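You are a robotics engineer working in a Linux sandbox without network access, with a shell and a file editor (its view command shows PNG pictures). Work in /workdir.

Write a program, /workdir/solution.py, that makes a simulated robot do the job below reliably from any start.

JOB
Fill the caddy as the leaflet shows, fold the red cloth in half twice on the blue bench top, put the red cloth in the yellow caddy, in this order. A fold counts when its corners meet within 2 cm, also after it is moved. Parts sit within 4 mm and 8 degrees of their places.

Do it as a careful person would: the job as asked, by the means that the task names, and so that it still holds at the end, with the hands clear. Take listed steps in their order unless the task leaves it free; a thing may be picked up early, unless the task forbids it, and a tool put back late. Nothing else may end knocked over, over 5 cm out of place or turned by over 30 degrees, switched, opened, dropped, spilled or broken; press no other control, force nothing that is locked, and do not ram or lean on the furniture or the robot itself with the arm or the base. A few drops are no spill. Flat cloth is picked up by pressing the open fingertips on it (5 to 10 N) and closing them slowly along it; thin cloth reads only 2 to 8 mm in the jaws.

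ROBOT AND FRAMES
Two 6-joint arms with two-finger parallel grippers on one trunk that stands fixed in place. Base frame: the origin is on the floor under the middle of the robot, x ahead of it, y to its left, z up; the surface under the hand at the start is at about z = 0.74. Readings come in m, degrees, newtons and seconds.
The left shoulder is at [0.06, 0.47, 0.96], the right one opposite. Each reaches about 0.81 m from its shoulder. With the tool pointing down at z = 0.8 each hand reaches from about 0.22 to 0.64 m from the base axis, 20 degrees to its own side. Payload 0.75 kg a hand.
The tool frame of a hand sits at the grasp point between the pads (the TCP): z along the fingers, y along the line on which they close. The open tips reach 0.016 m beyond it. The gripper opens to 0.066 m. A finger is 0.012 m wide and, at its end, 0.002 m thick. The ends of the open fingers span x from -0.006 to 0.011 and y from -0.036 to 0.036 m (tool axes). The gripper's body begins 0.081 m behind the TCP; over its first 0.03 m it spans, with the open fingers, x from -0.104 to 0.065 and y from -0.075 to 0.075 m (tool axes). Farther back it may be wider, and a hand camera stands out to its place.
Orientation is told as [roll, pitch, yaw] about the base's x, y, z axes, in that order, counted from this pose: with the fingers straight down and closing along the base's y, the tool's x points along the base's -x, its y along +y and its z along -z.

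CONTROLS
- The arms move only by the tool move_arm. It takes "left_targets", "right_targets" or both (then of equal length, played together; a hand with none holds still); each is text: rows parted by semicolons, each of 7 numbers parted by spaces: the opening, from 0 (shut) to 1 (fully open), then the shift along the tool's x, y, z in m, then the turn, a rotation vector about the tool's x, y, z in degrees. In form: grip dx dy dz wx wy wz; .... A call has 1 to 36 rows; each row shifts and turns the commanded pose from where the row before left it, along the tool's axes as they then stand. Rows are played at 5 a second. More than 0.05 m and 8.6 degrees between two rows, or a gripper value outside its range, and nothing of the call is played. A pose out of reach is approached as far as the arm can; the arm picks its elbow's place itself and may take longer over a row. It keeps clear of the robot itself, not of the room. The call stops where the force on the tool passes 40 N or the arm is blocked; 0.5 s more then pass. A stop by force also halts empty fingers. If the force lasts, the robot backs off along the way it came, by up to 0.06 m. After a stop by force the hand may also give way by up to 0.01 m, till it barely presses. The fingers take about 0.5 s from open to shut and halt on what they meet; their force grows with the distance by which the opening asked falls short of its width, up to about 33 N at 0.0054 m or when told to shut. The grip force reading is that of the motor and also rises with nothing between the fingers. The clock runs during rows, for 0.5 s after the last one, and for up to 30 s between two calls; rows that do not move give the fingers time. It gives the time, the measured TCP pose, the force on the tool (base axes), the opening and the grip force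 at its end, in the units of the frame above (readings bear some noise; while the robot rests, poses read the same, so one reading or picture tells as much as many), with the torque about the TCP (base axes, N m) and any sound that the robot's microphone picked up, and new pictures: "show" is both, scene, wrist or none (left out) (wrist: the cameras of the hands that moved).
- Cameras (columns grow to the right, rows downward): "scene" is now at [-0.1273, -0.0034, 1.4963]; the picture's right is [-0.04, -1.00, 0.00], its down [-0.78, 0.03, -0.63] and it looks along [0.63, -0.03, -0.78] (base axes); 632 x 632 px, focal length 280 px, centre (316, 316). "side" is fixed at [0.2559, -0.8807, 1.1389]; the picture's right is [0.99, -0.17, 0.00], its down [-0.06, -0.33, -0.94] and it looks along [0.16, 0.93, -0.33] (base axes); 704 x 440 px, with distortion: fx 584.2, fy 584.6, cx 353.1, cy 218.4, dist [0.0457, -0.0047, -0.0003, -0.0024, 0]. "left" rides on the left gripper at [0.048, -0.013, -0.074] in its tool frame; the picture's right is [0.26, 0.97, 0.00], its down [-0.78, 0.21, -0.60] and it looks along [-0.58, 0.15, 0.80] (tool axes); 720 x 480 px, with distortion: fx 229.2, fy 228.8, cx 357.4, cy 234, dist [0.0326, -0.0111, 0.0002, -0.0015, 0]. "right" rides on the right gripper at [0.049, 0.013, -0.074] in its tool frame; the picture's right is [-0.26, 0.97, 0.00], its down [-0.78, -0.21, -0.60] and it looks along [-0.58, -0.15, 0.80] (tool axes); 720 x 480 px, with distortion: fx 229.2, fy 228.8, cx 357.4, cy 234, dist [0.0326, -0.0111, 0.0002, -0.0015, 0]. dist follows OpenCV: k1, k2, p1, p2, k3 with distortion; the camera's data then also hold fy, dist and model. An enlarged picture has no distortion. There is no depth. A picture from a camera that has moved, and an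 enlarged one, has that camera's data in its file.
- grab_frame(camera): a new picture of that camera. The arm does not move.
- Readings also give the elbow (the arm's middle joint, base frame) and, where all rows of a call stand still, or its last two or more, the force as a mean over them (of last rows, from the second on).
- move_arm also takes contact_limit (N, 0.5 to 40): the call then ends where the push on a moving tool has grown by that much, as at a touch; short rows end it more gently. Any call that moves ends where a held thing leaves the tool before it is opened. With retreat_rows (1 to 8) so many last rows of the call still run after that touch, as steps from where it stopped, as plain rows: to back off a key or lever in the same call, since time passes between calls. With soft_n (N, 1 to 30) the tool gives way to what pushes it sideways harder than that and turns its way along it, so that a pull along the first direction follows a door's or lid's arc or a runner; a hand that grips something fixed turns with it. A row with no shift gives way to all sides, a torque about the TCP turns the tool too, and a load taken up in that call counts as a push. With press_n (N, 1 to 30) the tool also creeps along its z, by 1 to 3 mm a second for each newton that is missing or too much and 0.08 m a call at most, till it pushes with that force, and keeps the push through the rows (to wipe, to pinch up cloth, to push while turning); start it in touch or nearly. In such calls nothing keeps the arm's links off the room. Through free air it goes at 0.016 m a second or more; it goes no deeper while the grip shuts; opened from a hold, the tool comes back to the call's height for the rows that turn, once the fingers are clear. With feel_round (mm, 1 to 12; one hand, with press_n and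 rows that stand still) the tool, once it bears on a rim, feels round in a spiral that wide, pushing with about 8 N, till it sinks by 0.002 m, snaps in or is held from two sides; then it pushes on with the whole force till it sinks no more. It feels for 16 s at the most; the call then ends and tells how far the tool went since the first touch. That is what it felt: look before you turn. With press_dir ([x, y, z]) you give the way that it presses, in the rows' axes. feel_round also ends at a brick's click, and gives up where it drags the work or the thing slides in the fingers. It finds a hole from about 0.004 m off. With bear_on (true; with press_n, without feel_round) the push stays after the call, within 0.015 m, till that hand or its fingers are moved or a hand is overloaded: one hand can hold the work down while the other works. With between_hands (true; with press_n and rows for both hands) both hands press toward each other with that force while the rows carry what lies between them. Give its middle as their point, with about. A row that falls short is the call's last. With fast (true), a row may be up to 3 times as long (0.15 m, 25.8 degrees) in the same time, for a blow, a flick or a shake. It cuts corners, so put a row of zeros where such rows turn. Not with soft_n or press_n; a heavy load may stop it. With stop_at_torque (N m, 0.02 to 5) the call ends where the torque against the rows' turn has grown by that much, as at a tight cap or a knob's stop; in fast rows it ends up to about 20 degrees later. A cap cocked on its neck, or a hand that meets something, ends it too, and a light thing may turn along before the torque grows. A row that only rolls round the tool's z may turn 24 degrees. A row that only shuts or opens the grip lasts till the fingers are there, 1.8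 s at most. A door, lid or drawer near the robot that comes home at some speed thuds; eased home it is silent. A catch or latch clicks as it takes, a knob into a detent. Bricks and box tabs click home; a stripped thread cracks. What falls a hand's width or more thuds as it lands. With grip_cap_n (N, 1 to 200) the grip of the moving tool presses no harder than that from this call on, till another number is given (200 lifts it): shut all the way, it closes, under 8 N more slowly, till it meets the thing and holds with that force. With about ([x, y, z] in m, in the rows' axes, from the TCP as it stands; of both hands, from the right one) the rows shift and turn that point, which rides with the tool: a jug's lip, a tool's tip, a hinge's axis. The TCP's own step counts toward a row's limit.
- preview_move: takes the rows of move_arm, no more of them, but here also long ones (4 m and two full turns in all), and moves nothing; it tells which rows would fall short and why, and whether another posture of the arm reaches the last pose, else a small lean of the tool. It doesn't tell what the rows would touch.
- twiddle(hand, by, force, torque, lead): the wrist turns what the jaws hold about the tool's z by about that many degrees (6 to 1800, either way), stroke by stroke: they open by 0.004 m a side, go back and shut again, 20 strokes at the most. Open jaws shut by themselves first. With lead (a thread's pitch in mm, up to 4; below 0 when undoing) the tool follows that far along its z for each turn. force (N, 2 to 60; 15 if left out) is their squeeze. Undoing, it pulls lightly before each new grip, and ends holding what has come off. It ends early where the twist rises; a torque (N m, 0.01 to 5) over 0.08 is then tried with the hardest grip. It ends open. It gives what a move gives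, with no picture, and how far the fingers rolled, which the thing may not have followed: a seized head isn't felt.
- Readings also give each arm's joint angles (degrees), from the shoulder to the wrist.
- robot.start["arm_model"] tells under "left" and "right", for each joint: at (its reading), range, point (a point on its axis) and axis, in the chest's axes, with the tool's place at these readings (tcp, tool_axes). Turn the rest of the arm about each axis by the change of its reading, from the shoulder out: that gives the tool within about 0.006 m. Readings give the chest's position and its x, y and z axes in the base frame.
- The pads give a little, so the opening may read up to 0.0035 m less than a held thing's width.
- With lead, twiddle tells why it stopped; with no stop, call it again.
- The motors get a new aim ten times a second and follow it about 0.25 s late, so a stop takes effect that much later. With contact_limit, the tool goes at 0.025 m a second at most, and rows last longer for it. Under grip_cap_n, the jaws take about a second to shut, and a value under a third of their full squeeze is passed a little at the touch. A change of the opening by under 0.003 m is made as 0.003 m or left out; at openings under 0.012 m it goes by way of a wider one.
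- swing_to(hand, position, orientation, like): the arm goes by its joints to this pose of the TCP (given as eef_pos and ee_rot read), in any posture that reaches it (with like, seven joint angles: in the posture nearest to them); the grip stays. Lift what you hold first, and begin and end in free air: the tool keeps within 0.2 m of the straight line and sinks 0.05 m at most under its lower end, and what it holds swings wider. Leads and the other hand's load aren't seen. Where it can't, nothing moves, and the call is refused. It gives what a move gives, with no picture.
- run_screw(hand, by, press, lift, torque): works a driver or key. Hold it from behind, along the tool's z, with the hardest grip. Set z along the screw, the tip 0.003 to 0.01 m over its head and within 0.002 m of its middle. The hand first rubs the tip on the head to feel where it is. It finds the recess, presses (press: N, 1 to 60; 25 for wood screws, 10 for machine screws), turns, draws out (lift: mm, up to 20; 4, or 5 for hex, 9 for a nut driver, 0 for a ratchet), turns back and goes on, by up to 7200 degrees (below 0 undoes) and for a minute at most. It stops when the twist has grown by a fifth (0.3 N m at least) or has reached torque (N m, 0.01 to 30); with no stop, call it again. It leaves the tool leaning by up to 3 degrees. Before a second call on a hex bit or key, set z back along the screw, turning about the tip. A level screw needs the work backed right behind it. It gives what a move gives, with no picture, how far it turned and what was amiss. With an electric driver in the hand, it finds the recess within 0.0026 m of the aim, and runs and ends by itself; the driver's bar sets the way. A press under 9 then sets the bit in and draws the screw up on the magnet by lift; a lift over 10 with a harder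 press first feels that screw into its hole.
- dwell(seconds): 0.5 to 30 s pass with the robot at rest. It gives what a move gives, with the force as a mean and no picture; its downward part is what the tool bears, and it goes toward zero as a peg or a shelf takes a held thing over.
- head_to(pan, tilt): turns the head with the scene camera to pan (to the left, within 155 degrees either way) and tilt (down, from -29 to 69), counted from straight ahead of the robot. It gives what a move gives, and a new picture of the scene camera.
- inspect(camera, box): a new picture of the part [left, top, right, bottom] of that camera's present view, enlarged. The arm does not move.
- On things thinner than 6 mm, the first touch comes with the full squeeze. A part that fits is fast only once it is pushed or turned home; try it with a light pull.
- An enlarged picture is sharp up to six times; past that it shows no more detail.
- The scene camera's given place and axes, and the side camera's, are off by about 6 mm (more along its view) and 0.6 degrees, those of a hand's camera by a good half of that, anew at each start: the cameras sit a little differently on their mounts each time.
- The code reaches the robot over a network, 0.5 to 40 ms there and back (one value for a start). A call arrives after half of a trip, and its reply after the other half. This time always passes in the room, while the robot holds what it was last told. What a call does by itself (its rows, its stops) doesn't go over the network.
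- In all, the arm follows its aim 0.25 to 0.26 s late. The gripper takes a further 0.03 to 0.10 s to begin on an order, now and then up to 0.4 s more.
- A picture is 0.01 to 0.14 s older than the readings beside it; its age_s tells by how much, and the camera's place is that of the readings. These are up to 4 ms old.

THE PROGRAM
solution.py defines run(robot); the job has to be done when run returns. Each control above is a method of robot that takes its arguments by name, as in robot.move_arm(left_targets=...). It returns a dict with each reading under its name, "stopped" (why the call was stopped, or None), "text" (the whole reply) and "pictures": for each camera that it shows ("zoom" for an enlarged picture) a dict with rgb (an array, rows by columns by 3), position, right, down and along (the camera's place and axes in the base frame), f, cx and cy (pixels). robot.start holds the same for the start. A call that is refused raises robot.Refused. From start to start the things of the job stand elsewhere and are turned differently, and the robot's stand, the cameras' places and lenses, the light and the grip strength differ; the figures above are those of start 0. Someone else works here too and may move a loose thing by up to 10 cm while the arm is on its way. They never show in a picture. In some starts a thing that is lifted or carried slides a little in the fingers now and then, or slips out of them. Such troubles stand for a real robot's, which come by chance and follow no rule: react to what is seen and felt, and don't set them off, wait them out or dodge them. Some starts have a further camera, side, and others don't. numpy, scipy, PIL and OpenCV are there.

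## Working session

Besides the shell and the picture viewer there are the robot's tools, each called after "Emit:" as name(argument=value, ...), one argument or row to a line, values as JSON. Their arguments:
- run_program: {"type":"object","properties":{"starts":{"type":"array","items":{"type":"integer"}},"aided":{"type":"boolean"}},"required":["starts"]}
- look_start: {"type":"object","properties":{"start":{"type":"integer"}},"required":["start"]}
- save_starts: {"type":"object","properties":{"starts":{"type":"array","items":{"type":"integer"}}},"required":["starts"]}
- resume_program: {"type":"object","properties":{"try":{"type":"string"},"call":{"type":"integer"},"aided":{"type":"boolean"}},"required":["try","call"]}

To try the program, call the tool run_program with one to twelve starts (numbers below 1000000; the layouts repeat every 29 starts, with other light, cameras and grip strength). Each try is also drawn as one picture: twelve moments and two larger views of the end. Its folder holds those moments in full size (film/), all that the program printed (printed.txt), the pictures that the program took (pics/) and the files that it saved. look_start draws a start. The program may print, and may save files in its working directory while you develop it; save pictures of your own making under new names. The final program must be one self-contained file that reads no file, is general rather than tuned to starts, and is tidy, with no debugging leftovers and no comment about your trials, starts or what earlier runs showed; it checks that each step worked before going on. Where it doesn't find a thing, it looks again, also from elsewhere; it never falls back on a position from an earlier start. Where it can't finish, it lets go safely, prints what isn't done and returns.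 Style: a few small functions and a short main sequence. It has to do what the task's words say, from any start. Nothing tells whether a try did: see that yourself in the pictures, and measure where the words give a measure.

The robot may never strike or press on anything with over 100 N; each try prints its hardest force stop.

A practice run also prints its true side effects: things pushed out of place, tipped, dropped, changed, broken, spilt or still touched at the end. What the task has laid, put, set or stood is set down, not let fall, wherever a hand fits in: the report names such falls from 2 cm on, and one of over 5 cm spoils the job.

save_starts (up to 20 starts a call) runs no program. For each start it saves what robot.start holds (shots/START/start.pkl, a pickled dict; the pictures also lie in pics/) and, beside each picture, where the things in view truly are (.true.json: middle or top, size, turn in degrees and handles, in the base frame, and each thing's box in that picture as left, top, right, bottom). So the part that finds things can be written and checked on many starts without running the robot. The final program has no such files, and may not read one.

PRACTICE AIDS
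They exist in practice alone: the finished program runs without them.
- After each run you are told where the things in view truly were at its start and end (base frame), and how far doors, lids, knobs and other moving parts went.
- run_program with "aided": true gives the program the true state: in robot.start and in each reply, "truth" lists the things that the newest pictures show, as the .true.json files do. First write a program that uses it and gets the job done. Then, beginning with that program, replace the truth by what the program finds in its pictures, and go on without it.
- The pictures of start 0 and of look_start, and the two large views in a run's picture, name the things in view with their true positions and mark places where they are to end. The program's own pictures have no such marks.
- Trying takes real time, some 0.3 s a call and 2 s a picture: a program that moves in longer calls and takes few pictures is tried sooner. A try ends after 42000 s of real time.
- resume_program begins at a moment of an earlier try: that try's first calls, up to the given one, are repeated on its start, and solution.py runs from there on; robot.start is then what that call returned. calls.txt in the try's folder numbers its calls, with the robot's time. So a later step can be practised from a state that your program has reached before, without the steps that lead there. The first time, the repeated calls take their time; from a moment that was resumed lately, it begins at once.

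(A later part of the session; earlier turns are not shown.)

View /workdir/v/a.png

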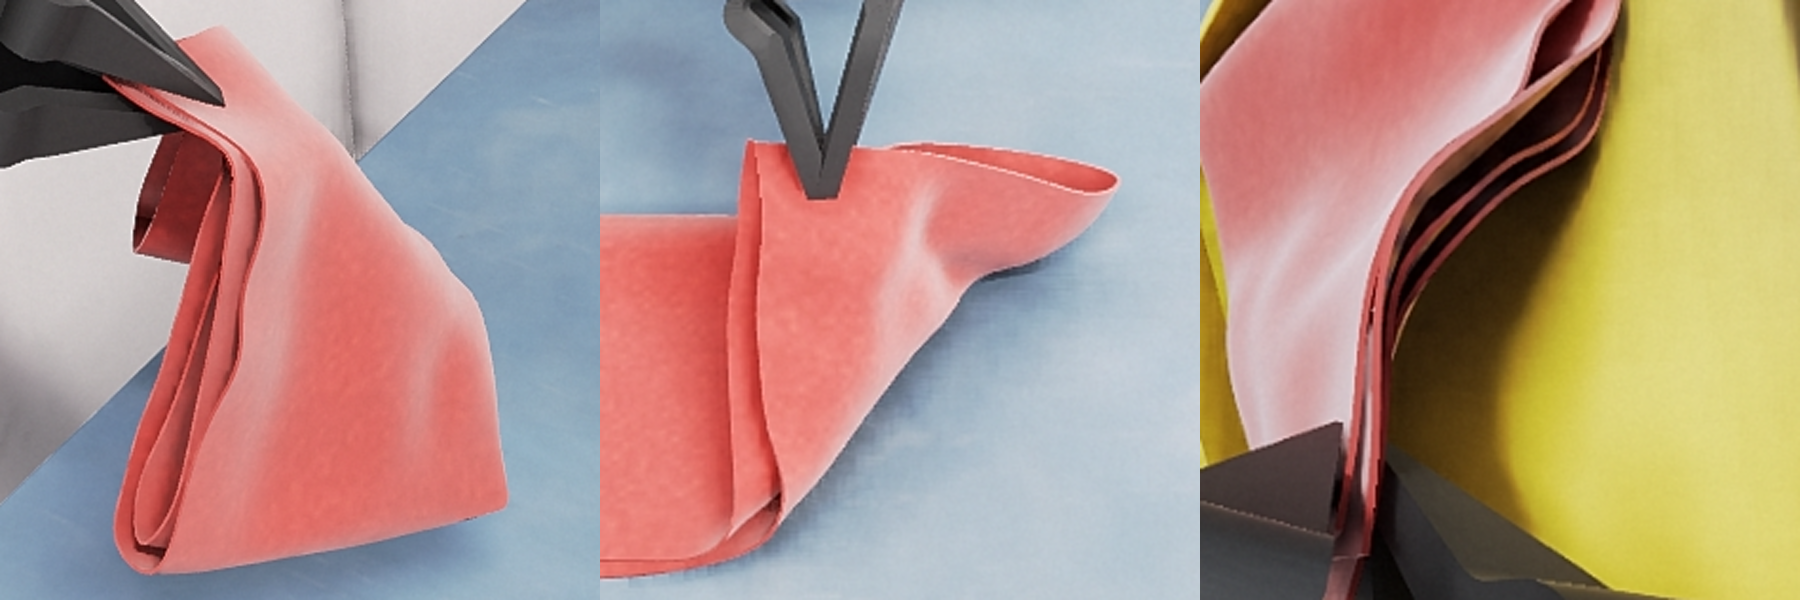

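```bash
cd /workdir && ls && cat mk.sh && wc -l src/*.py && cat src/a_base.py src/b_view.py
```

```text
__pycache__
f1.py
k1.py
k2.py
lay.py
lg.sh
lib.py
log.txt
m2.py
m3.py
m4.py
m5.py
m6.py
mk.sh
mont.py
pics
q
queue.txt
runs
shots
solution.py
src
start0
t1.py
t10.py
t11.py
t12.py
t13.py
t14.py
t15.py
t16.py
t17.py
t18.py
t19.py
t2.py
t20.py
t21.py
t3.py
t4.py
t5.py
t6.py
t7.py
t8.py
t9.py
tr.py
v
#!/bin/bash
cd /workdir; cat src/a_base.py src/b_view.py src/b_item.py src/c_arm.py $(for f in "$@"; do echo src/$f.py; done) > solution.py; python3 -m py_compile solution.py; date
    96 src/a_base.py
   123 src/b_item.py
   185 src/b_view.py
   329 src/c_arm.py
   286 src/d_fill.py
    24 src/e1.py
    11 src/e10.py
     6 src/e11.py
    12 src/e12.py
     7 src/e13.py
    14 src/e14.py
    15 src/e15.py
    23 src/e16.py
     5 src/e17.py
     5 src/e18.py
    35 src/e19.py
    23 src/e2.py
    23 src/e20.py
     6 src/e21.py
     6 src/e22.py
     6 src/e23.py
     6 src/e24.py
    29 src/e3.py
    22 src/e4.py
    41 src/e5.py
    40 src/e6.py
    16 src/e7.py
    20 src/e8.py
    32 src/e9.py
    62 src/e_haul.py
    29 src/p_cloth.py
    52 src/q_cloth.py
     4 src/r1.py
     4 src/r2.py
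     6 src/r3.py
     5 src/r4.py
    40 src/s_cloth.py
   117 src/t_cloth.py
    43 src/u_cloth.py
    31 src/v_cloth.py
    73 src/vis0.py
    82 src/w_cloth.py
   162 src/x_cloth.py
    62 src/x_dev.py
    63 src/xlib.py
    53 src/y_cloth.py
    54 src/z_cloth.py
  2388 total
"""Fill the sampling caddy, fold the cloth twice and lay it in the caddy.

Poses are 4 x 4 matrices in the base frame; lengths are in metres.
"""
import collections
import contextlib
import itertools

import cv2
import numpy as np
from scipy.spatial.transform import Rotation

inv, norm, rad = np.linalg.inv, np.linalg.norm, np.radians
UP = np.array([0.0, 0.0, 1.0])
DOWN = np.diag([-1.0, 1.0, -1.0])   # the tool's axes with the fingers straight down
BENCH = 0.74
RIM = 0.034                         # height of the caddy's block of holes
WALL = 0.0255                       # height of the caddy's walls
FLOOR = 0.005                       # height of the caddy's floor
HOLES = {                           # x, y and radius in the caddy's frame, as the leaflet shows
    "red": (0.1, -0.099, 0.0185), "green": (0.1, -0.052, 0.0185),
    "blue": (0.1, -0.005, 0.0185), "purple": (0.1, 0.042, 0.0185),
    "spirit": (0.1, 0.079, 0.0134), "thermometer": (0.0825, 0.109, 0.0077),
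    "marker": (0.1175, 0.109, 0.0077)}


class Trouble(Exception):
    """A step did not work."""


# ---------------------------------------------------------------- geometry

def turn(vector):
    return Rotation.from_rotvec(vector).as_matrix()


def frame(axes=np.eye(3), origin=(0, 0, 0)):
    pose = np.eye(4)
    pose[:3, :3], pose[:3, 3] = axes, origin
    return pose


def nudge(step):
    """The pose of a shift and a rotation vector."""
    return frame(turn(step[3:6]), step[:3])


def twist(pose):
    return np.r_[pose[:3, 3], Rotation.from_matrix(pose[:3, :3]).as_rotvec()]


def apply(pose, points):
    return np.asarray(points) @ pose[:3, :3].T + pose[:3, 3]


def apply_each(poses, edges):
    return np.einsum("kij,snj->skni", poses[:, :3, :3], edges) + poses[:, None, :3, 3]


def shifted(pose, by):
    return frame(pose[:3, :3], pose[:3, 3] + by)


def gap(start, goal):
    """Shift and rotation vector from one pose to another, in base axes."""
    return np.r_[(goal - start)[:3, 3], twist(goal @ inv(start))[3:]]


def blend(start, goal, share):
    step = gap(start, goal) * share
    return frame(turn(step[3:]) @ start[:3, :3], start[:3, 3] + step[:3])


def unit(vector):
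    return vector / (norm(vector, axis=-1, keepdims=True) + 1e-12)


def heading(vector):
    return np.arctan2(vector[1], vector[0])


def along(angle):
    return np.array([np.cos(angle), np.sin(angle), 0.0])


def tool_pose(point, yaw, tilt=0.0):
    """The fingers lean from straight down toward `yaw` and close level, across it."""
    return frame(turn(UP * yaw) @ turn([0, -tilt, 0]) @ DOWN, point)


def slopes(function, at):
    """The value of a function and its Jacobian."""
    value = function(at)
    return value, np.stack([(function(at + 1e-5 * e) - value) / 1e-5 for e in np.eye(len(at))], 1)


# ---------------------------------------------------------------- pictures

class View:
    """A picture with its camera's pose and lens."""

    def __init__(self, picture):
        axes = np.c_[picture["right"], picture["down"], picture["along"]]
        self.rgb = cv2.GaussianBlur(picture["rgb"].astype(np.float32), (0, 0), 0.8)
        self.told = frame(Rotation.from_matrix(axes).as_matrix(), picture["position"])
        self.pose = self.told
        self.focal = np.array([picture["f"], picture.get("fy", picture["f"])])
        self.centre = np.array([picture["cx"], picture["cy"]]) - 0.5
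        self.dist = np.array(picture.get("dist", np.zeros(5)), float)

    def pixel(self, points, pose=None):
        """Where points of the base frame show; those behind the camera fall outside."""
        local = apply(inv(self.pose if pose is None else pose), points)
        x, y = (np.clip(local[..., i] / np.maximum(local[..., 2], 1e-4), -2.2, 2.2) for i in (0, 1))
        k1, k2, p1, p2, k3 = self.dist
        r = np.minimum(x * x + y * y, 4)
        return self.centre + self.focal * np.stack(
            [x * k + 2 * p1 * x * y + p2 * (r + 2 * x * x), y * k + p1 * (r + 2 * y * y) + 2 * p2 * x * y], -1)

    def on_plane(self, pixels, height):
        """The points at a given height that show at pixels of an undistorted picture."""
        flat = (pixels - self.centre) / self.focal
        rays = np.insert(flat, 2, 1, axis=-1) @ self.pose[:3, :3].T
        return self.pose[:3, 3] + rays * (height - self.pose[2, 3]) / rays[..., 2:]

    def outline(self, mask, height):
        """The outline of the mask's largest patch, taken to lie at a given height."""
        mask = cv2.morphologyEx(mask.astype(np.uint8), cv2.MORPH_CLOSE, np.ones((3, 3)))
        patches = cv2.findContours(mask, cv2.RETR_EXTERNAL, cv2.CHAIN_APPROX_NONE)[0]
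        if not patches:
            raise Trouble("nothing of that colour is in view")
        return self.on_plane(max(patches, key=cv2.contourArea)[:, 0], height)

    def box(self, points):
        """The part of the picture that holds the points."""
        pixels, size = self.pixel(points), np.array(self.rgb.shape[1::-1])
        low, high = np.clip(pixels.min(0), 0, size), np.clip(pixels.max(0), 0, size)
        half = size / 2 * np.clip(((high - low) / size).max(), 1 / 6, 1)
        middle = np.clip((low + high) / 2, half, size - half)
        return [int(round(v)) for v in np.r_[middle - half, middle + half]]


def sample(image, pixels):
    pixels = pixels.astype(np.float32)
    return cv2.remap(image, pixels[..., 0], pixels[..., 1], cv2.INTER_LINEAR, borderValue=(np.nan,) * 4)


def yellowness(rgb):
    """From 0.2 to 0.6 on the caddy, about 0 on wood and white, below 0 on the bench."""
    red, green, blue = np.moveaxis(rgb, -1, 0)
    return (green - blue - np.abs(red - green)) / (rgb.max(-1) + 10)


def middles(ends):
    """Middle and outward normal of short edges given by the pixels of their two ends."""
    return ends.mean(0), unit((ends[1] - ends[0])[..., ::-1] * [-1, 1])


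def fit_edges(project, strength, spread, reaches):
    """Fit a model's edges to a picture.

    project(x) gives the edges' ends in pixels, strength(pixels) the step across them along
    rows of pixels; spread is the prior's deviation of x. Gives x, its information matrix and
    which edges were met.
    """
    x, prior = np.zeros(len(spread)), np.diag(1 / np.square(spread))
    for reach in reaches:
        middle, normal = middles(project(x))
        steps = np.arange(-reach - 2, reach + 2.1, 0.5)
        step = np.nan_to_num(strength(middle[:, None] + steps[:, None] * normal[:, None]))
        peaks = (step[:, 1:-1] > 1) & (step[:, 1:-1] >= np.maximum(step[:, :-2], step[:, 2:]))
        steps, seen = steps[2:-2], peaks.any(1)
        best = np.argmax(peaks * (step * np.exp(-0.5 * (steps / reach) ** 2))[:, 1:-1], 1) + 1
        before, peak, after = (step[np.arange(len(step)), best + i] for i in (-1, 0, 1))
        fine = 0.25 * np.clip((before - after) / np.minimum(before - 2 * peak + after, -1e-6), -2, 2)
        found = middle + (steps[best] + fine)[:, None] * normal
        for scale in reach / np.array([3, 3, 5, 5]):
            miss, slope = slopes(lambda y: ((project(y).mean(0) - found) * normal).sum(1), x)
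            weight = seen / (2 * scale * (1 + (miss / scale) ** 2)) ** 2
            information = slope.T @ (slope * weight[:, None])
            x = x - np.linalg.solve(information + prior, slope.T @ (weight * miss) + prior @ x)
    return x, information, seen & (np.abs(miss) < reaches[-1] / 3)


# ---------------------------------------------------------------- the caddy

def caddy_edges(eye):
    """Short edges on the caddy's outline and round its holes, seen from a point; all in the caddy's frame.

    The yellow lies to their left. Also tells which of them are rims of plain holes.
    """
    corners = [(-0.13, -0.124), (0.07, -0.124), (0.13, -0.124), (0.13, 0.124), (0.07, 0.124), (-0.13, 0.124)]
    edges = []
    for a, b in itertools.pairwise(np.insert(corners + corners[:1], 2, 0, axis=1)):
        height = 0 if np.cross(eye - a, b - a)[2] > 0 else RIM if min(a[0], b[0]) > 0 else WALL
        shares = np.arange(0.0035, norm(b - a), 0.007)
        edges += [(a + unit(b - a) * share + UP * height, unit(b - a), False) for share in shares]
    for (x, y, radius), angle in itertools.product(HOLES.values(), rad(np.arange(0, 360, 12))):
        plain = radius < 0.015
        edges.append(([x, y, RIM] + along(angle) * (radius if plain else 0.0227), along(angle - np.pi / 2), plain))
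    points, ways, plain = map(np.array, zip(*edges))
    return points + 0.0005 * np.array([-1, 1])[:, None, None] * ways, plain


def best_overlap(view, poses):
    """Of many similar poses of the caddy, the one whose edges lie best on the picture's."""
    edges, plain = caddy_edges(apply(inv(poses[len(poses) // 2]), view.pose[:3, 3]))
    score = cv2.GaussianBlur(np.clip(yellowness(view.rgb), 0, 0.2), (0, 0), 2)
    middle, normal = middles(view.pixel(apply_each(poses, edges[:, ~plain])))
    return poses[np.argmax(np.nansum(sample(score, middle - 3 * normal) - sample(score, middle + 3 * normal), 1))]


def fit_caddy(view, caddy, spread=(0.01, 0.04), reaches=(24, 14, 8, 5, 3, 3)):
    """The camera pose from which the caddy looks as it does, its information, and the edges met."""
    edges, plain = caddy_edges(apply(inv(caddy), view.pose[:3, 3]))
    edges = apply(caddy, edges)

    def strength(pixels):
        rows = sample(view.rgb, pixels)
        wide = np.pad(rows, ((0, 0), (8, 3), (0, 0)), "edge")
        yellow, red = yellowness(wide), wide[..., 0] + 1
        inner = np.minimum(yellow[:, :-15], yellow[:, 5:-10])
        fall = np.where(plain[:, None], 1 - red[:, 15:] / red[:, 5:-10], inner - yellow[:, 15:])
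        return norm(rows[:, :-4] - rows[:, 4:], axis=2) / 12 * np.clip(fall / 0.08 - 1, 0, 1) * (inner > 0.06)

    x, information, met = max((fit_edges(lambda x: view.pixel(edges, view.pose @ nudge(x)), strength, np.repeat(spread, 3),
                                         reaches[first:]) for first in range(len(reaches) - 2)), key=lambda fit: fit[2].sum())
    return view.pose @ nudge(x), information, met


def find_caddy(view):
    """Search a scene picture for the caddy: its pose, and how many of its edges were met."""
    outline = view.outline(yellowness(view.rgb) > 0.17, BENCH + 0.015)
    (x, y), _, angle = cv2.minAreaRect(outline[:, :2].astype(np.float32))
    shifts, fits = np.arange(-0.021, 0.022, 0.003), []
    for quarter in (0, 90, 180, 270):
        caddy = best_overlap(view, np.array([
            frame(turn(UP * rad(angle + quarter + off)), (x + dx, y + dy, BENCH))
            for off in (-3, -1.5, 0, 1.5, 3) for dx in shifts for dy in shifts]))
        pose, _, met = fit_caddy(view, caddy, (0.02, 0.03), (8, 5, 3, 3))
        fits.append((view.pose @ inv(pose) @ caddy, met.sum()))
    return max(fits, key=lambda fit: fit[1])


def levelled(pose):
    """The same pose, flat on the bench."""
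    return frame(turn(UP * heading(pose[:, 0])), (pose[0, 3], pose[1, 3], BENCH))


# ---------------------------------------------------------------- the cloth

def redness(rgb):
    """About 0.6 on the cloth; below 0.2 on the bench, the caddy and wood."""
    red, green, blue = np.moveaxis(rgb, -1, 0)
    return (red - green - np.abs(green - blue)) / (red + 20)


def cloth_outline(view, height=BENCH + 0.002):
    return view.outline(redness(view.rgb) > 0.2, height)


def corners_of(outline):
    """An outline's four corners: near left, near right, far right, far left."""
    angle = rad((cv2.minAreaRect(outline[:, :2].astype(np.float32))[2] + 45) % 90 - 45)
    return np.array([outline[np.argmax(outline @ along(angle + way))] for way in rad([135, 225, 315, 45])])


def fit_outline(view, outline, spread=(0.008, 0.015), reaches=(24, 12, 6, 4)):
    """The camera pose from which the cloth's outline looks as it does, its information, and the edges met."""
    red, edges = redness(view.rgb), np.stack([outline[:-12:8], outline[12::8]])

    def strength(pixels):
        rows = sample(red, pixels)
        return (rows[:, :-4] - rows[:, 4:]) / 0.1 * (sample(view.rgb.max(2), pixels)[:, 4:] > 70)

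    x, information, met = fit_edges(lambda x: view.pixel(edges, view.pose @ nudge(x)),
                                    strength, np.repeat(spread, 3), reaches)
    return view.pose @ nudge(x), information, met
```

```bash
cd /workdir && cat src/c_arm.py
```

```text
# ---------------------------------------------------------------- the arms

JOINTS = [0, 1, 3, 4, 5, 6]
STRETCH = 0.588                     # the wrist's greatest working distance from the shoulder
STIFFNESS = np.array([43, 150, 130, 10, 37, 10])   # of the joints, N m per radian
TIP = frame(origin=(0.0025, 0, 0.016))              # between the fingertips
WRIST = 0.2                         # from the wrist to the TCP


class Arm:
    """One arm. It learns how the true hand differs from the readings and makes up for friction."""

    def __init__(self, cell, side):
        self.cell, self.side = cell, side
        model, chest = cell.reply["arm_model"][side], np.array(cell.reply["chest position"])
        self.pivots = np.array(model["point"])[JOINTS] + chest
        self.axes = unit(np.array(model["axis"])[JOINTS])
        self.zero = rad(model["at"])[JOINTS]
        self.limits = rad(model["range"])[JOINTS]
        self.rest = frame(Rotation.from_matrix(np.transpose(model["tool_axes"])).as_matrix(), model["tcp"] + chest)
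        self.shoulder = self.pivots[1]
        self.aim = self.read()
        self.mount = inv(self.aim) @ View(cell.reply["pictures"][side]).told
        # Errors: six joint offsets, the camera's mount, and the arm's place in the scene camera's frame.
        self.errors = np.zeros(16)
        self.doubt = np.diag(np.square([0.01, 0.012, 0.02, 0.04, 0.03, 0.04, 0.003, 0.003, 0.004,
                                        0.006, 0.006, 0.006, 0.008, 0.008, 0.002, 0.01]))
        self.leaning = np.zeros(6)  # the way each joint moved last
        self.stopped = False
        self.grip = 1.0
        self.held = None            # the pose of a held part in the tool's frame

    def reading(self, name):
        return self.cell.reply[f"{self.side}_{name}"]

    def read(self):
        axes = Rotation.from_euler("xyz", self.reading("ee_rot"), degrees=True).as_matrix()
        return frame(axes @ DOWN, self.reading("eef_pos"))

    def chain(self, angles):
        """The tool's pose at these joint angles, and its Jacobian."""
        pose, pivots, axes = np.eye(4), [], []
        for pivot, axis, spin in zip(self.pivots, self.axes, turn(self.axes * (angles - self.zero)[:, None])):
            pivots.append(apply(pose, pivot))
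            axes.append(pose[:3, :3] @ axis)
            pose = pose @ frame(spin, pivot - spin @ pivot)
        pose = pose @ self.rest
        return pose, np.c_[np.cross(axes, pose[:3, 3] - pivots), axes].T

    def solve(self, goal, angles):
        """Joint angles near the given ones that reach the goal, or come within a centimetre of it."""
        for damping in np.repeat([1e-6, 1e-3], 30):
            pose, jacobian = self.chain(angles)
            miss = gap(pose, goal)
            if norm(miss) < 2e-5:
                return angles
            step = np.linalg.solve(jacobian.T @ jacobian + damping * np.eye(6), jacobian.T @ miss)
            angles = angles + step * min(1, 0.3 / norm(step))
        if norm(miss) > 0.01:
            raise Trouble(f"the {self.side} hand can't reach {goal[:3, 3].round(2)}")
        return angles

    def angles(self):
        return self.solve(self.read(), rad(self.reading("joint angles"))[JOINTS])

    def stand(self, errors):
        return frame(turn(UP * errors[15]), errors[12:15] + self.shoulder) @ frame(origin=-self.shoulder)

    def hand(self, angles=None, errors=None):
        """The true pose of the tool."""
        errors = self.errors if errors is None else errors
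        return self.stand(errors) @ self.chain((self.angles() if angles is None else angles) + errors[:6])[0]

    def eye(self, angles=None, errors=None):
        """The true pose of the hand's camera."""
        return self.hand(angles, errors) @ self.mount @ nudge((self.errors if errors is None else errors)[6:12])

    def motors(self, goal, near):
        """The joint readings at which the tool truly is at the goal."""
        return self.solve(inv(self.stand(self.errors)) @ goal, near + self.errors[:6]) - self.errors[:6]

    def learn(self, mismatch, noise):
        """Update the errors so that a measurement's mismatch shrinks (a Kalman step)."""
        miss, slope = slopes(mismatch, self.errors)
        gain = self.doubt @ slope.T @ inv(slope @ self.doubt @ slope.T + noise)
        self.errors = self.errors - gain @ miss
        self.doubt = self.doubt - gain @ slope @ self.doubt + np.diag([1e-6] * 6 + [0] * 10)

    def learn_eye(self, eye, information):
        angles = self.angles()
        self.learn(lambda errors: twist(inv(eye) @ self.eye(angles, errors)),
                   inv(information + np.eye(6)) + np.diag(np.repeat([0.0008, 0.0025], 3) ** 2))

    def lag(self, angles, leaning):
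        """How far the joints rest from their aims, by weight and by friction."""
        lever = norm(self.chain(angles)[0][:2, 3] - self.shoulder[:2]) - 0.05 * abs(np.sin(angles[[1, 2, 4]].sum()))
        sag = np.array([0, 2.8 * lever, 0.35, 0, 0, 0])
        return rad(sag - leaning * np.array([0.13, 0.15 + 1.8 * lever, 0.55, 0.2, 0.3, 0.25]))

    def bearing(self, point):
        return heading(point - self.shoulder)

    def stretch(self, pose):
        return norm(pose[:3, 3] - WRIST * pose[:3, 2] - self.shoulder)

    def reaches(self, pose):
        return self.stretch(pose) <= STRETCH

    def least_tilt(self, point):
        """The least lean from straight down with which the tool reaches a point (inf: it can't)."""
        return next((tilt for tilt in rad(np.arange(0, 71, 2))
                     if self.reaches(tool_pose(point, self.bearing(point), tilt))), np.inf)

    def raised(self, pose, height):
        """A pose lifted by some height, and drawn toward the shoulder as far as the arm needs."""
        pose = shifted(pose, UP * height)
        while not self.reaches(pose):
            pose = shifted(pose, -0.005 * along(self.bearing(pose[:3, 3])))
        return pose

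    def aims(self, path):
        """The poses to command so that the tool truly follows a path."""
        angles = self.angles()
        bias = 0 if self.stopped else angles - self.solve(self.aim, angles) - self.lag(angles, self.leaning)
        aims = []
        for pose in path:
            ahead = self.motors(pose, angles)
            self.leaning = np.where(np.abs(ahead - angles) > rad(0.04), np.sign(ahead - angles), self.leaning)
            angles = ahead
            aims.append(self.chain(angles - self.lag(angles, self.leaning) - bias)[0])
        return aims

    def move(self, *goals, **options):
        return self.cell.move({self: goals}, **options)

    def settle(self, goal, within=0.002, tries=4):
        for _ in range(tries):
            if norm(gap(self.hand(), goal) * np.repeat([1, 0.1], 3)) < within:
                break
            self.move(goal)

    def jaws(self, *openings, **options):
        """Work the fingers, one row for each opening, while the tool stays."""
        return self.cell.play({self: [(self.aim, opening) for opening in openings]}, **options)

    def loaded(self, aim, force):
        """The aim with which the soft joints push by a further force."""
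        angles = self.solve(aim, self.angles())
        return self.chain(angles + force @ self.chain(angles)[1][:3] / STIFFNESS)[0]

    def press(self, pose, newtons):
        """Bear down on a surface with the fingertips of a pose, learning its height. Gives the aim without the push."""
        for attempt in range(5):
            self.settle(shifted(pose, UP * 0.012), 0.003)
            self.move(pose, step=0.004)
            light = self.aim
            self.cell.play({self: [(self.loaded(light, -UP * newtons * share), self.grip) for share in (0.4, 0.7, 1, 1)]})
            angles, before = self.angles(), self.hand()
            self.learn(lambda errors: ((self.hand(angles, errors) - pose) @ TIP)[2:3, 3], [[0.001 ** 2]])
            if abs(before[2, 3] - pose[2, 3]) < 0.0025:
                return light
            self.cell.play({self: [(light, self.grip)]})
        raise Trouble(f"the {self.side} hand doesn't find the bench")

    def creep(self, point, shift):
        """Shift a point of the tool by a few millimetres, without reversing the shoulder or elbow.
        Gives the shift that is due."""
        angles = self.angles()
        pose, jacobian = self.chain(angles + self.errors[:6])
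        lever = jacobian[:3] + np.cross(jacobian[3:].T, pose[:3, :3] @ point).T
        step = np.linalg.solve(jacobian, [0, 0, shift[2], 0, 0, 0])
        onward = np.where(np.isin(range(6), (1, 2)) & (step * self.leaning < 0), 0, step)
        if abs(lever[2] @ onward) > 0.4 * abs(shift[2]):
            step = onward
        step[[0, 4]] += np.linalg.solve(lever[:2, [0, 4]], (shift - lever @ step)[:2])
        before, self.leaning = self.leaning, np.where(np.abs(step) > rad(0.03), np.sign(step), self.leaning)
        slack = 0.8 * (self.lag(angles, before) - self.lag(angles, self.leaning))
        self.cell.play({self: [(self.chain(self.solve(self.aim, angles) + step + slack)[0], self.grip)]})
        return lever @ step

    def posture(self, goal):
        """The joint readings for a pose, with the elbow up and all joints within their ranges."""
        side = 1 if self.side == "left" else -1
        bearing = self.bearing(goal[:3, 3])
        spin = (bearing - heading(goal[:3, 1]) + 1.5 * np.pi) % (2 * np.pi) - np.pi
        angles = self.motors(goal, np.array([-side * bearing, 0.4, 1.3, 0, 1.2, -side * spin]))
        if np.any(np.abs(angles - self.limits.mean(1)) > np.diff(self.limits)[:, 0] / 2 - rad(4)):
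            raise Trouble(f"the {self.side} arm has no posture for {goal[:3, 3].round(2)}")
        return angles

    def swing(self, goal):
        """Go through free air to a pose, by the joints; this also tells the arm's aim anew."""
        angles = self.posture(goal)
        self.leaning = np.sign(angles - self.angles())
        aim = self.chain(angles - self.lag(angles, self.leaning))[0]
        euler = Rotation.from_matrix(aim[:3, :3] @ DOWN).as_euler("xyz", degrees=True)
        try:
            self.cell.call("swing_to", hand=self.side, position=aim[:3, 3].tolist(), orientation=euler.tolist(),
                           like=np.insert(np.degrees(angles), 2, 0).tolist())
            self.aim, self.stopped = aim, False
        except self.cell.robot.Refused:
            self.carry(goal)

    def carry(self, goal):
        """Go gently to a pose by the joints, never below the lower end."""
        start, end = self.angles(), self.posture(goal)
        count = int(np.abs(end - start).max() / rad(5)) + 2
        path = [self.hand(angles) for angles in np.linspace(start, end, count)]
        low = min(path[0][2, 3], goal[2, 3])
        self.move(*(shifted(pose, UP * max(0, low - pose[2, 3])) for pose in path[1:]))

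    def park(self):
        side = 1 if self.side == "left" else -1
        aside = tool_pose((0.27, 0.62 * side, 1.08), rad(35 * side))
        if norm(gap(self.hand(), aside)[:3]) > 0.05:
            self.swing(aside)

    def look(self, points=None):
        """A picture of the hand's camera, enlarged on the points if any are given."""
        view = self.cell.picture(self.side, self.eye(), points)
        view.pose = self.eye()
        return view

    def sight(self, points=None):
        """Measure the camera's pose on the caddy and learn from it."""
        view, caddy = self.look(points), self.cell.caddy
        if self.doubt[3:6, 3:6].trace() > 1e-3:
            spins = turn(rad(list(itertools.product(range(-8, 9), range(-8, 9), range(-6, 7, 2)))))
            seen = best_overlap(view, np.array([view.pose @ frame(s) @ inv(view.pose) @ caddy for s in spins]))
            view.pose = caddy @ inv(seen) @ view.pose
        view.pose, information, met = fit_caddy(view, caddy)
        print('calib',self.side,met.sum()) #DEV
        if met.sum() < 80:
            return None
        self.learn_eye(view.pose, information)
        return view


class Cell:
    """The robot and what it knows of the bench."""

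    def __init__(self, robot):
        self.robot, self.reply = robot, robot.start
        self.lenses = {name: View(picture) for name, picture in robot.start["pictures"].items()}
        self.left, self.right = self.arms = [Arm(self, side) for side in ("left", "right")]
        self.scene_error = np.eye(4)
        self.caddy = None

    def call(self, control, **arguments):
        reply = getattr(self.robot, control)(**arguments)
        if "left_eef_pos" in reply:
            self.reply = reply
        return reply

    def picture(self, camera, pose, points):
        if points is None:
            return View(self.call("grab_frame", camera=camera)["pictures"][camera])
        self.lenses[camera].pose = pose
        return View(self.call("inspect", camera=camera, box=self.lenses[camera].box(points))["pictures"]["zoom"])

    def scene(self, points=None):
        """A picture of the scene camera, enlarged on the points if any are given."""
        view = self.picture("scene", self.scene_error @ self.lenses["scene"].told, points)
        view.pose = self.scene_error @ view.told
        return view

    def play(self, rows, **options):
        """Command each arm's list of (pose, opening)."""
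        aims, texts = {arm: arm.aim for arm in rows}, {arm: [] for arm in rows}
        for row in zip(*rows.values()):
            steps = [gap(aims[arm], pose) for arm, (pose, _) in zip(rows, row)]
            parts = 1 + int(max(max(norm(step[:3]) / 0.049, norm(step[3:]) / rad(8.4)) for step in steps))
            for arm, (pose, opening) in zip(rows, row):
                poses = [blend(aims[arm], pose, i / parts) for i in range(parts + 1)]
                for a, b in itertools.pairwise(poses):
                    step = twist(inv(a) @ b) * np.repeat([1, 180 / np.pi], 3)
                    texts[arm].append((" ".join(f"{v:.5f}" for v in [opening, *step]), b, opening))
                aims[arm] = pose
        for first in range(0, len(texts[arm]), 36):
            batch = {arm: text[first:first + 36] for arm, text in texts.items()}
            reply = self.call("move_arm", **options,
                              **{f"{arm.side}_targets": ";".join(r[0] for r in text) for arm, text in batch.items()})
            for arm, text in batch.items():
                _, aim, arm.grip = text[-1]
                arm.stopped = bool(reply["stopped"])
                arm.aim = arm.read() if arm.stopped else aim
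            if reply["stopped"]:
                raise Trouble(reply["stopped"])

    def move(self, goals, step=0.035, **options):
        """Take arms together along straight lines through their lists of true poses."""
        paths, starts = {arm: [] for arm in goals}, [arm.hand() for arm in goals]
        for ends in zip(*goals.values()):
            steps = [gap(a, b) for a, b in zip(starts, ends)]
            parts = 1 + int(max(max(norm(s[:3]) / step, norm(s[3:]) / rad(7)) for s in steps))
            for arm, a, b in zip(goals, starts, ends):
                paths[arm] += [blend(a, b, (i + 1) / parts) for i in range(parts)]
            starts = ends
        return self.play({arm: [(aim, arm.grip) for aim in arm.aims(path)] for arm, path in paths.items()}, **options)


def caddy_corners(caddy, margin=0.0):
    return apply(caddy, list(itertools.product((-0.13 - margin, 0.13 + margin), (-0.124 - margin, 0.124 + margin), (0, RIM))))


def survey(cell):
    """Find the caddy, and level the scene camera on it."""
    for arm in cell.arms:
        arm.park()
    cell.lenses["scene"] = wide = View(cell.call("head_to", pan=0, tilt=50)["pictures"]["scene"])
    seen, met = find_caddy(cell.scene(caddy_corners(find_caddy(wide)[0], 0.04)))
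    cell.caddy = levelled(seen)
    cell.scene_error = cell.caddy @ inv(seen) @ cell.scene_error


def calibrate(arm):
    """Look at the caddy from several postures to learn the arm's errors."""
    middle = arm.cell.caddy[:3, 3]
    bearing = arm.bearing(middle)
    distance = norm((middle - arm.shoulder)[:2])
    for height, back, swerve, spin in ((0.28, 0.1, 0, 0), (0.2, 0.06, 0.12, -50), (0.2, 0.06, -0.12, 50), (0.24, 0.2, 0, 0)):
        point = arm.shoulder + along(bearing + swerve) * min(distance - back, 0.6 - back)
        point[2] = BENCH + height
        tilt = np.clip(np.arctan2(norm((middle - point)[:2]), height) - rad(30), 0, rad(30))
        pose = tool_pose(point, heading(middle - point), tilt) @ frame(turn(UP * rad(spin)))
        arm.swing(pose)
        arm.sight(caddy_corners(arm.cell.caddy, 0.04) if arm.doubt[3:6, 3:6].trace() < 1e-3 else None)
```

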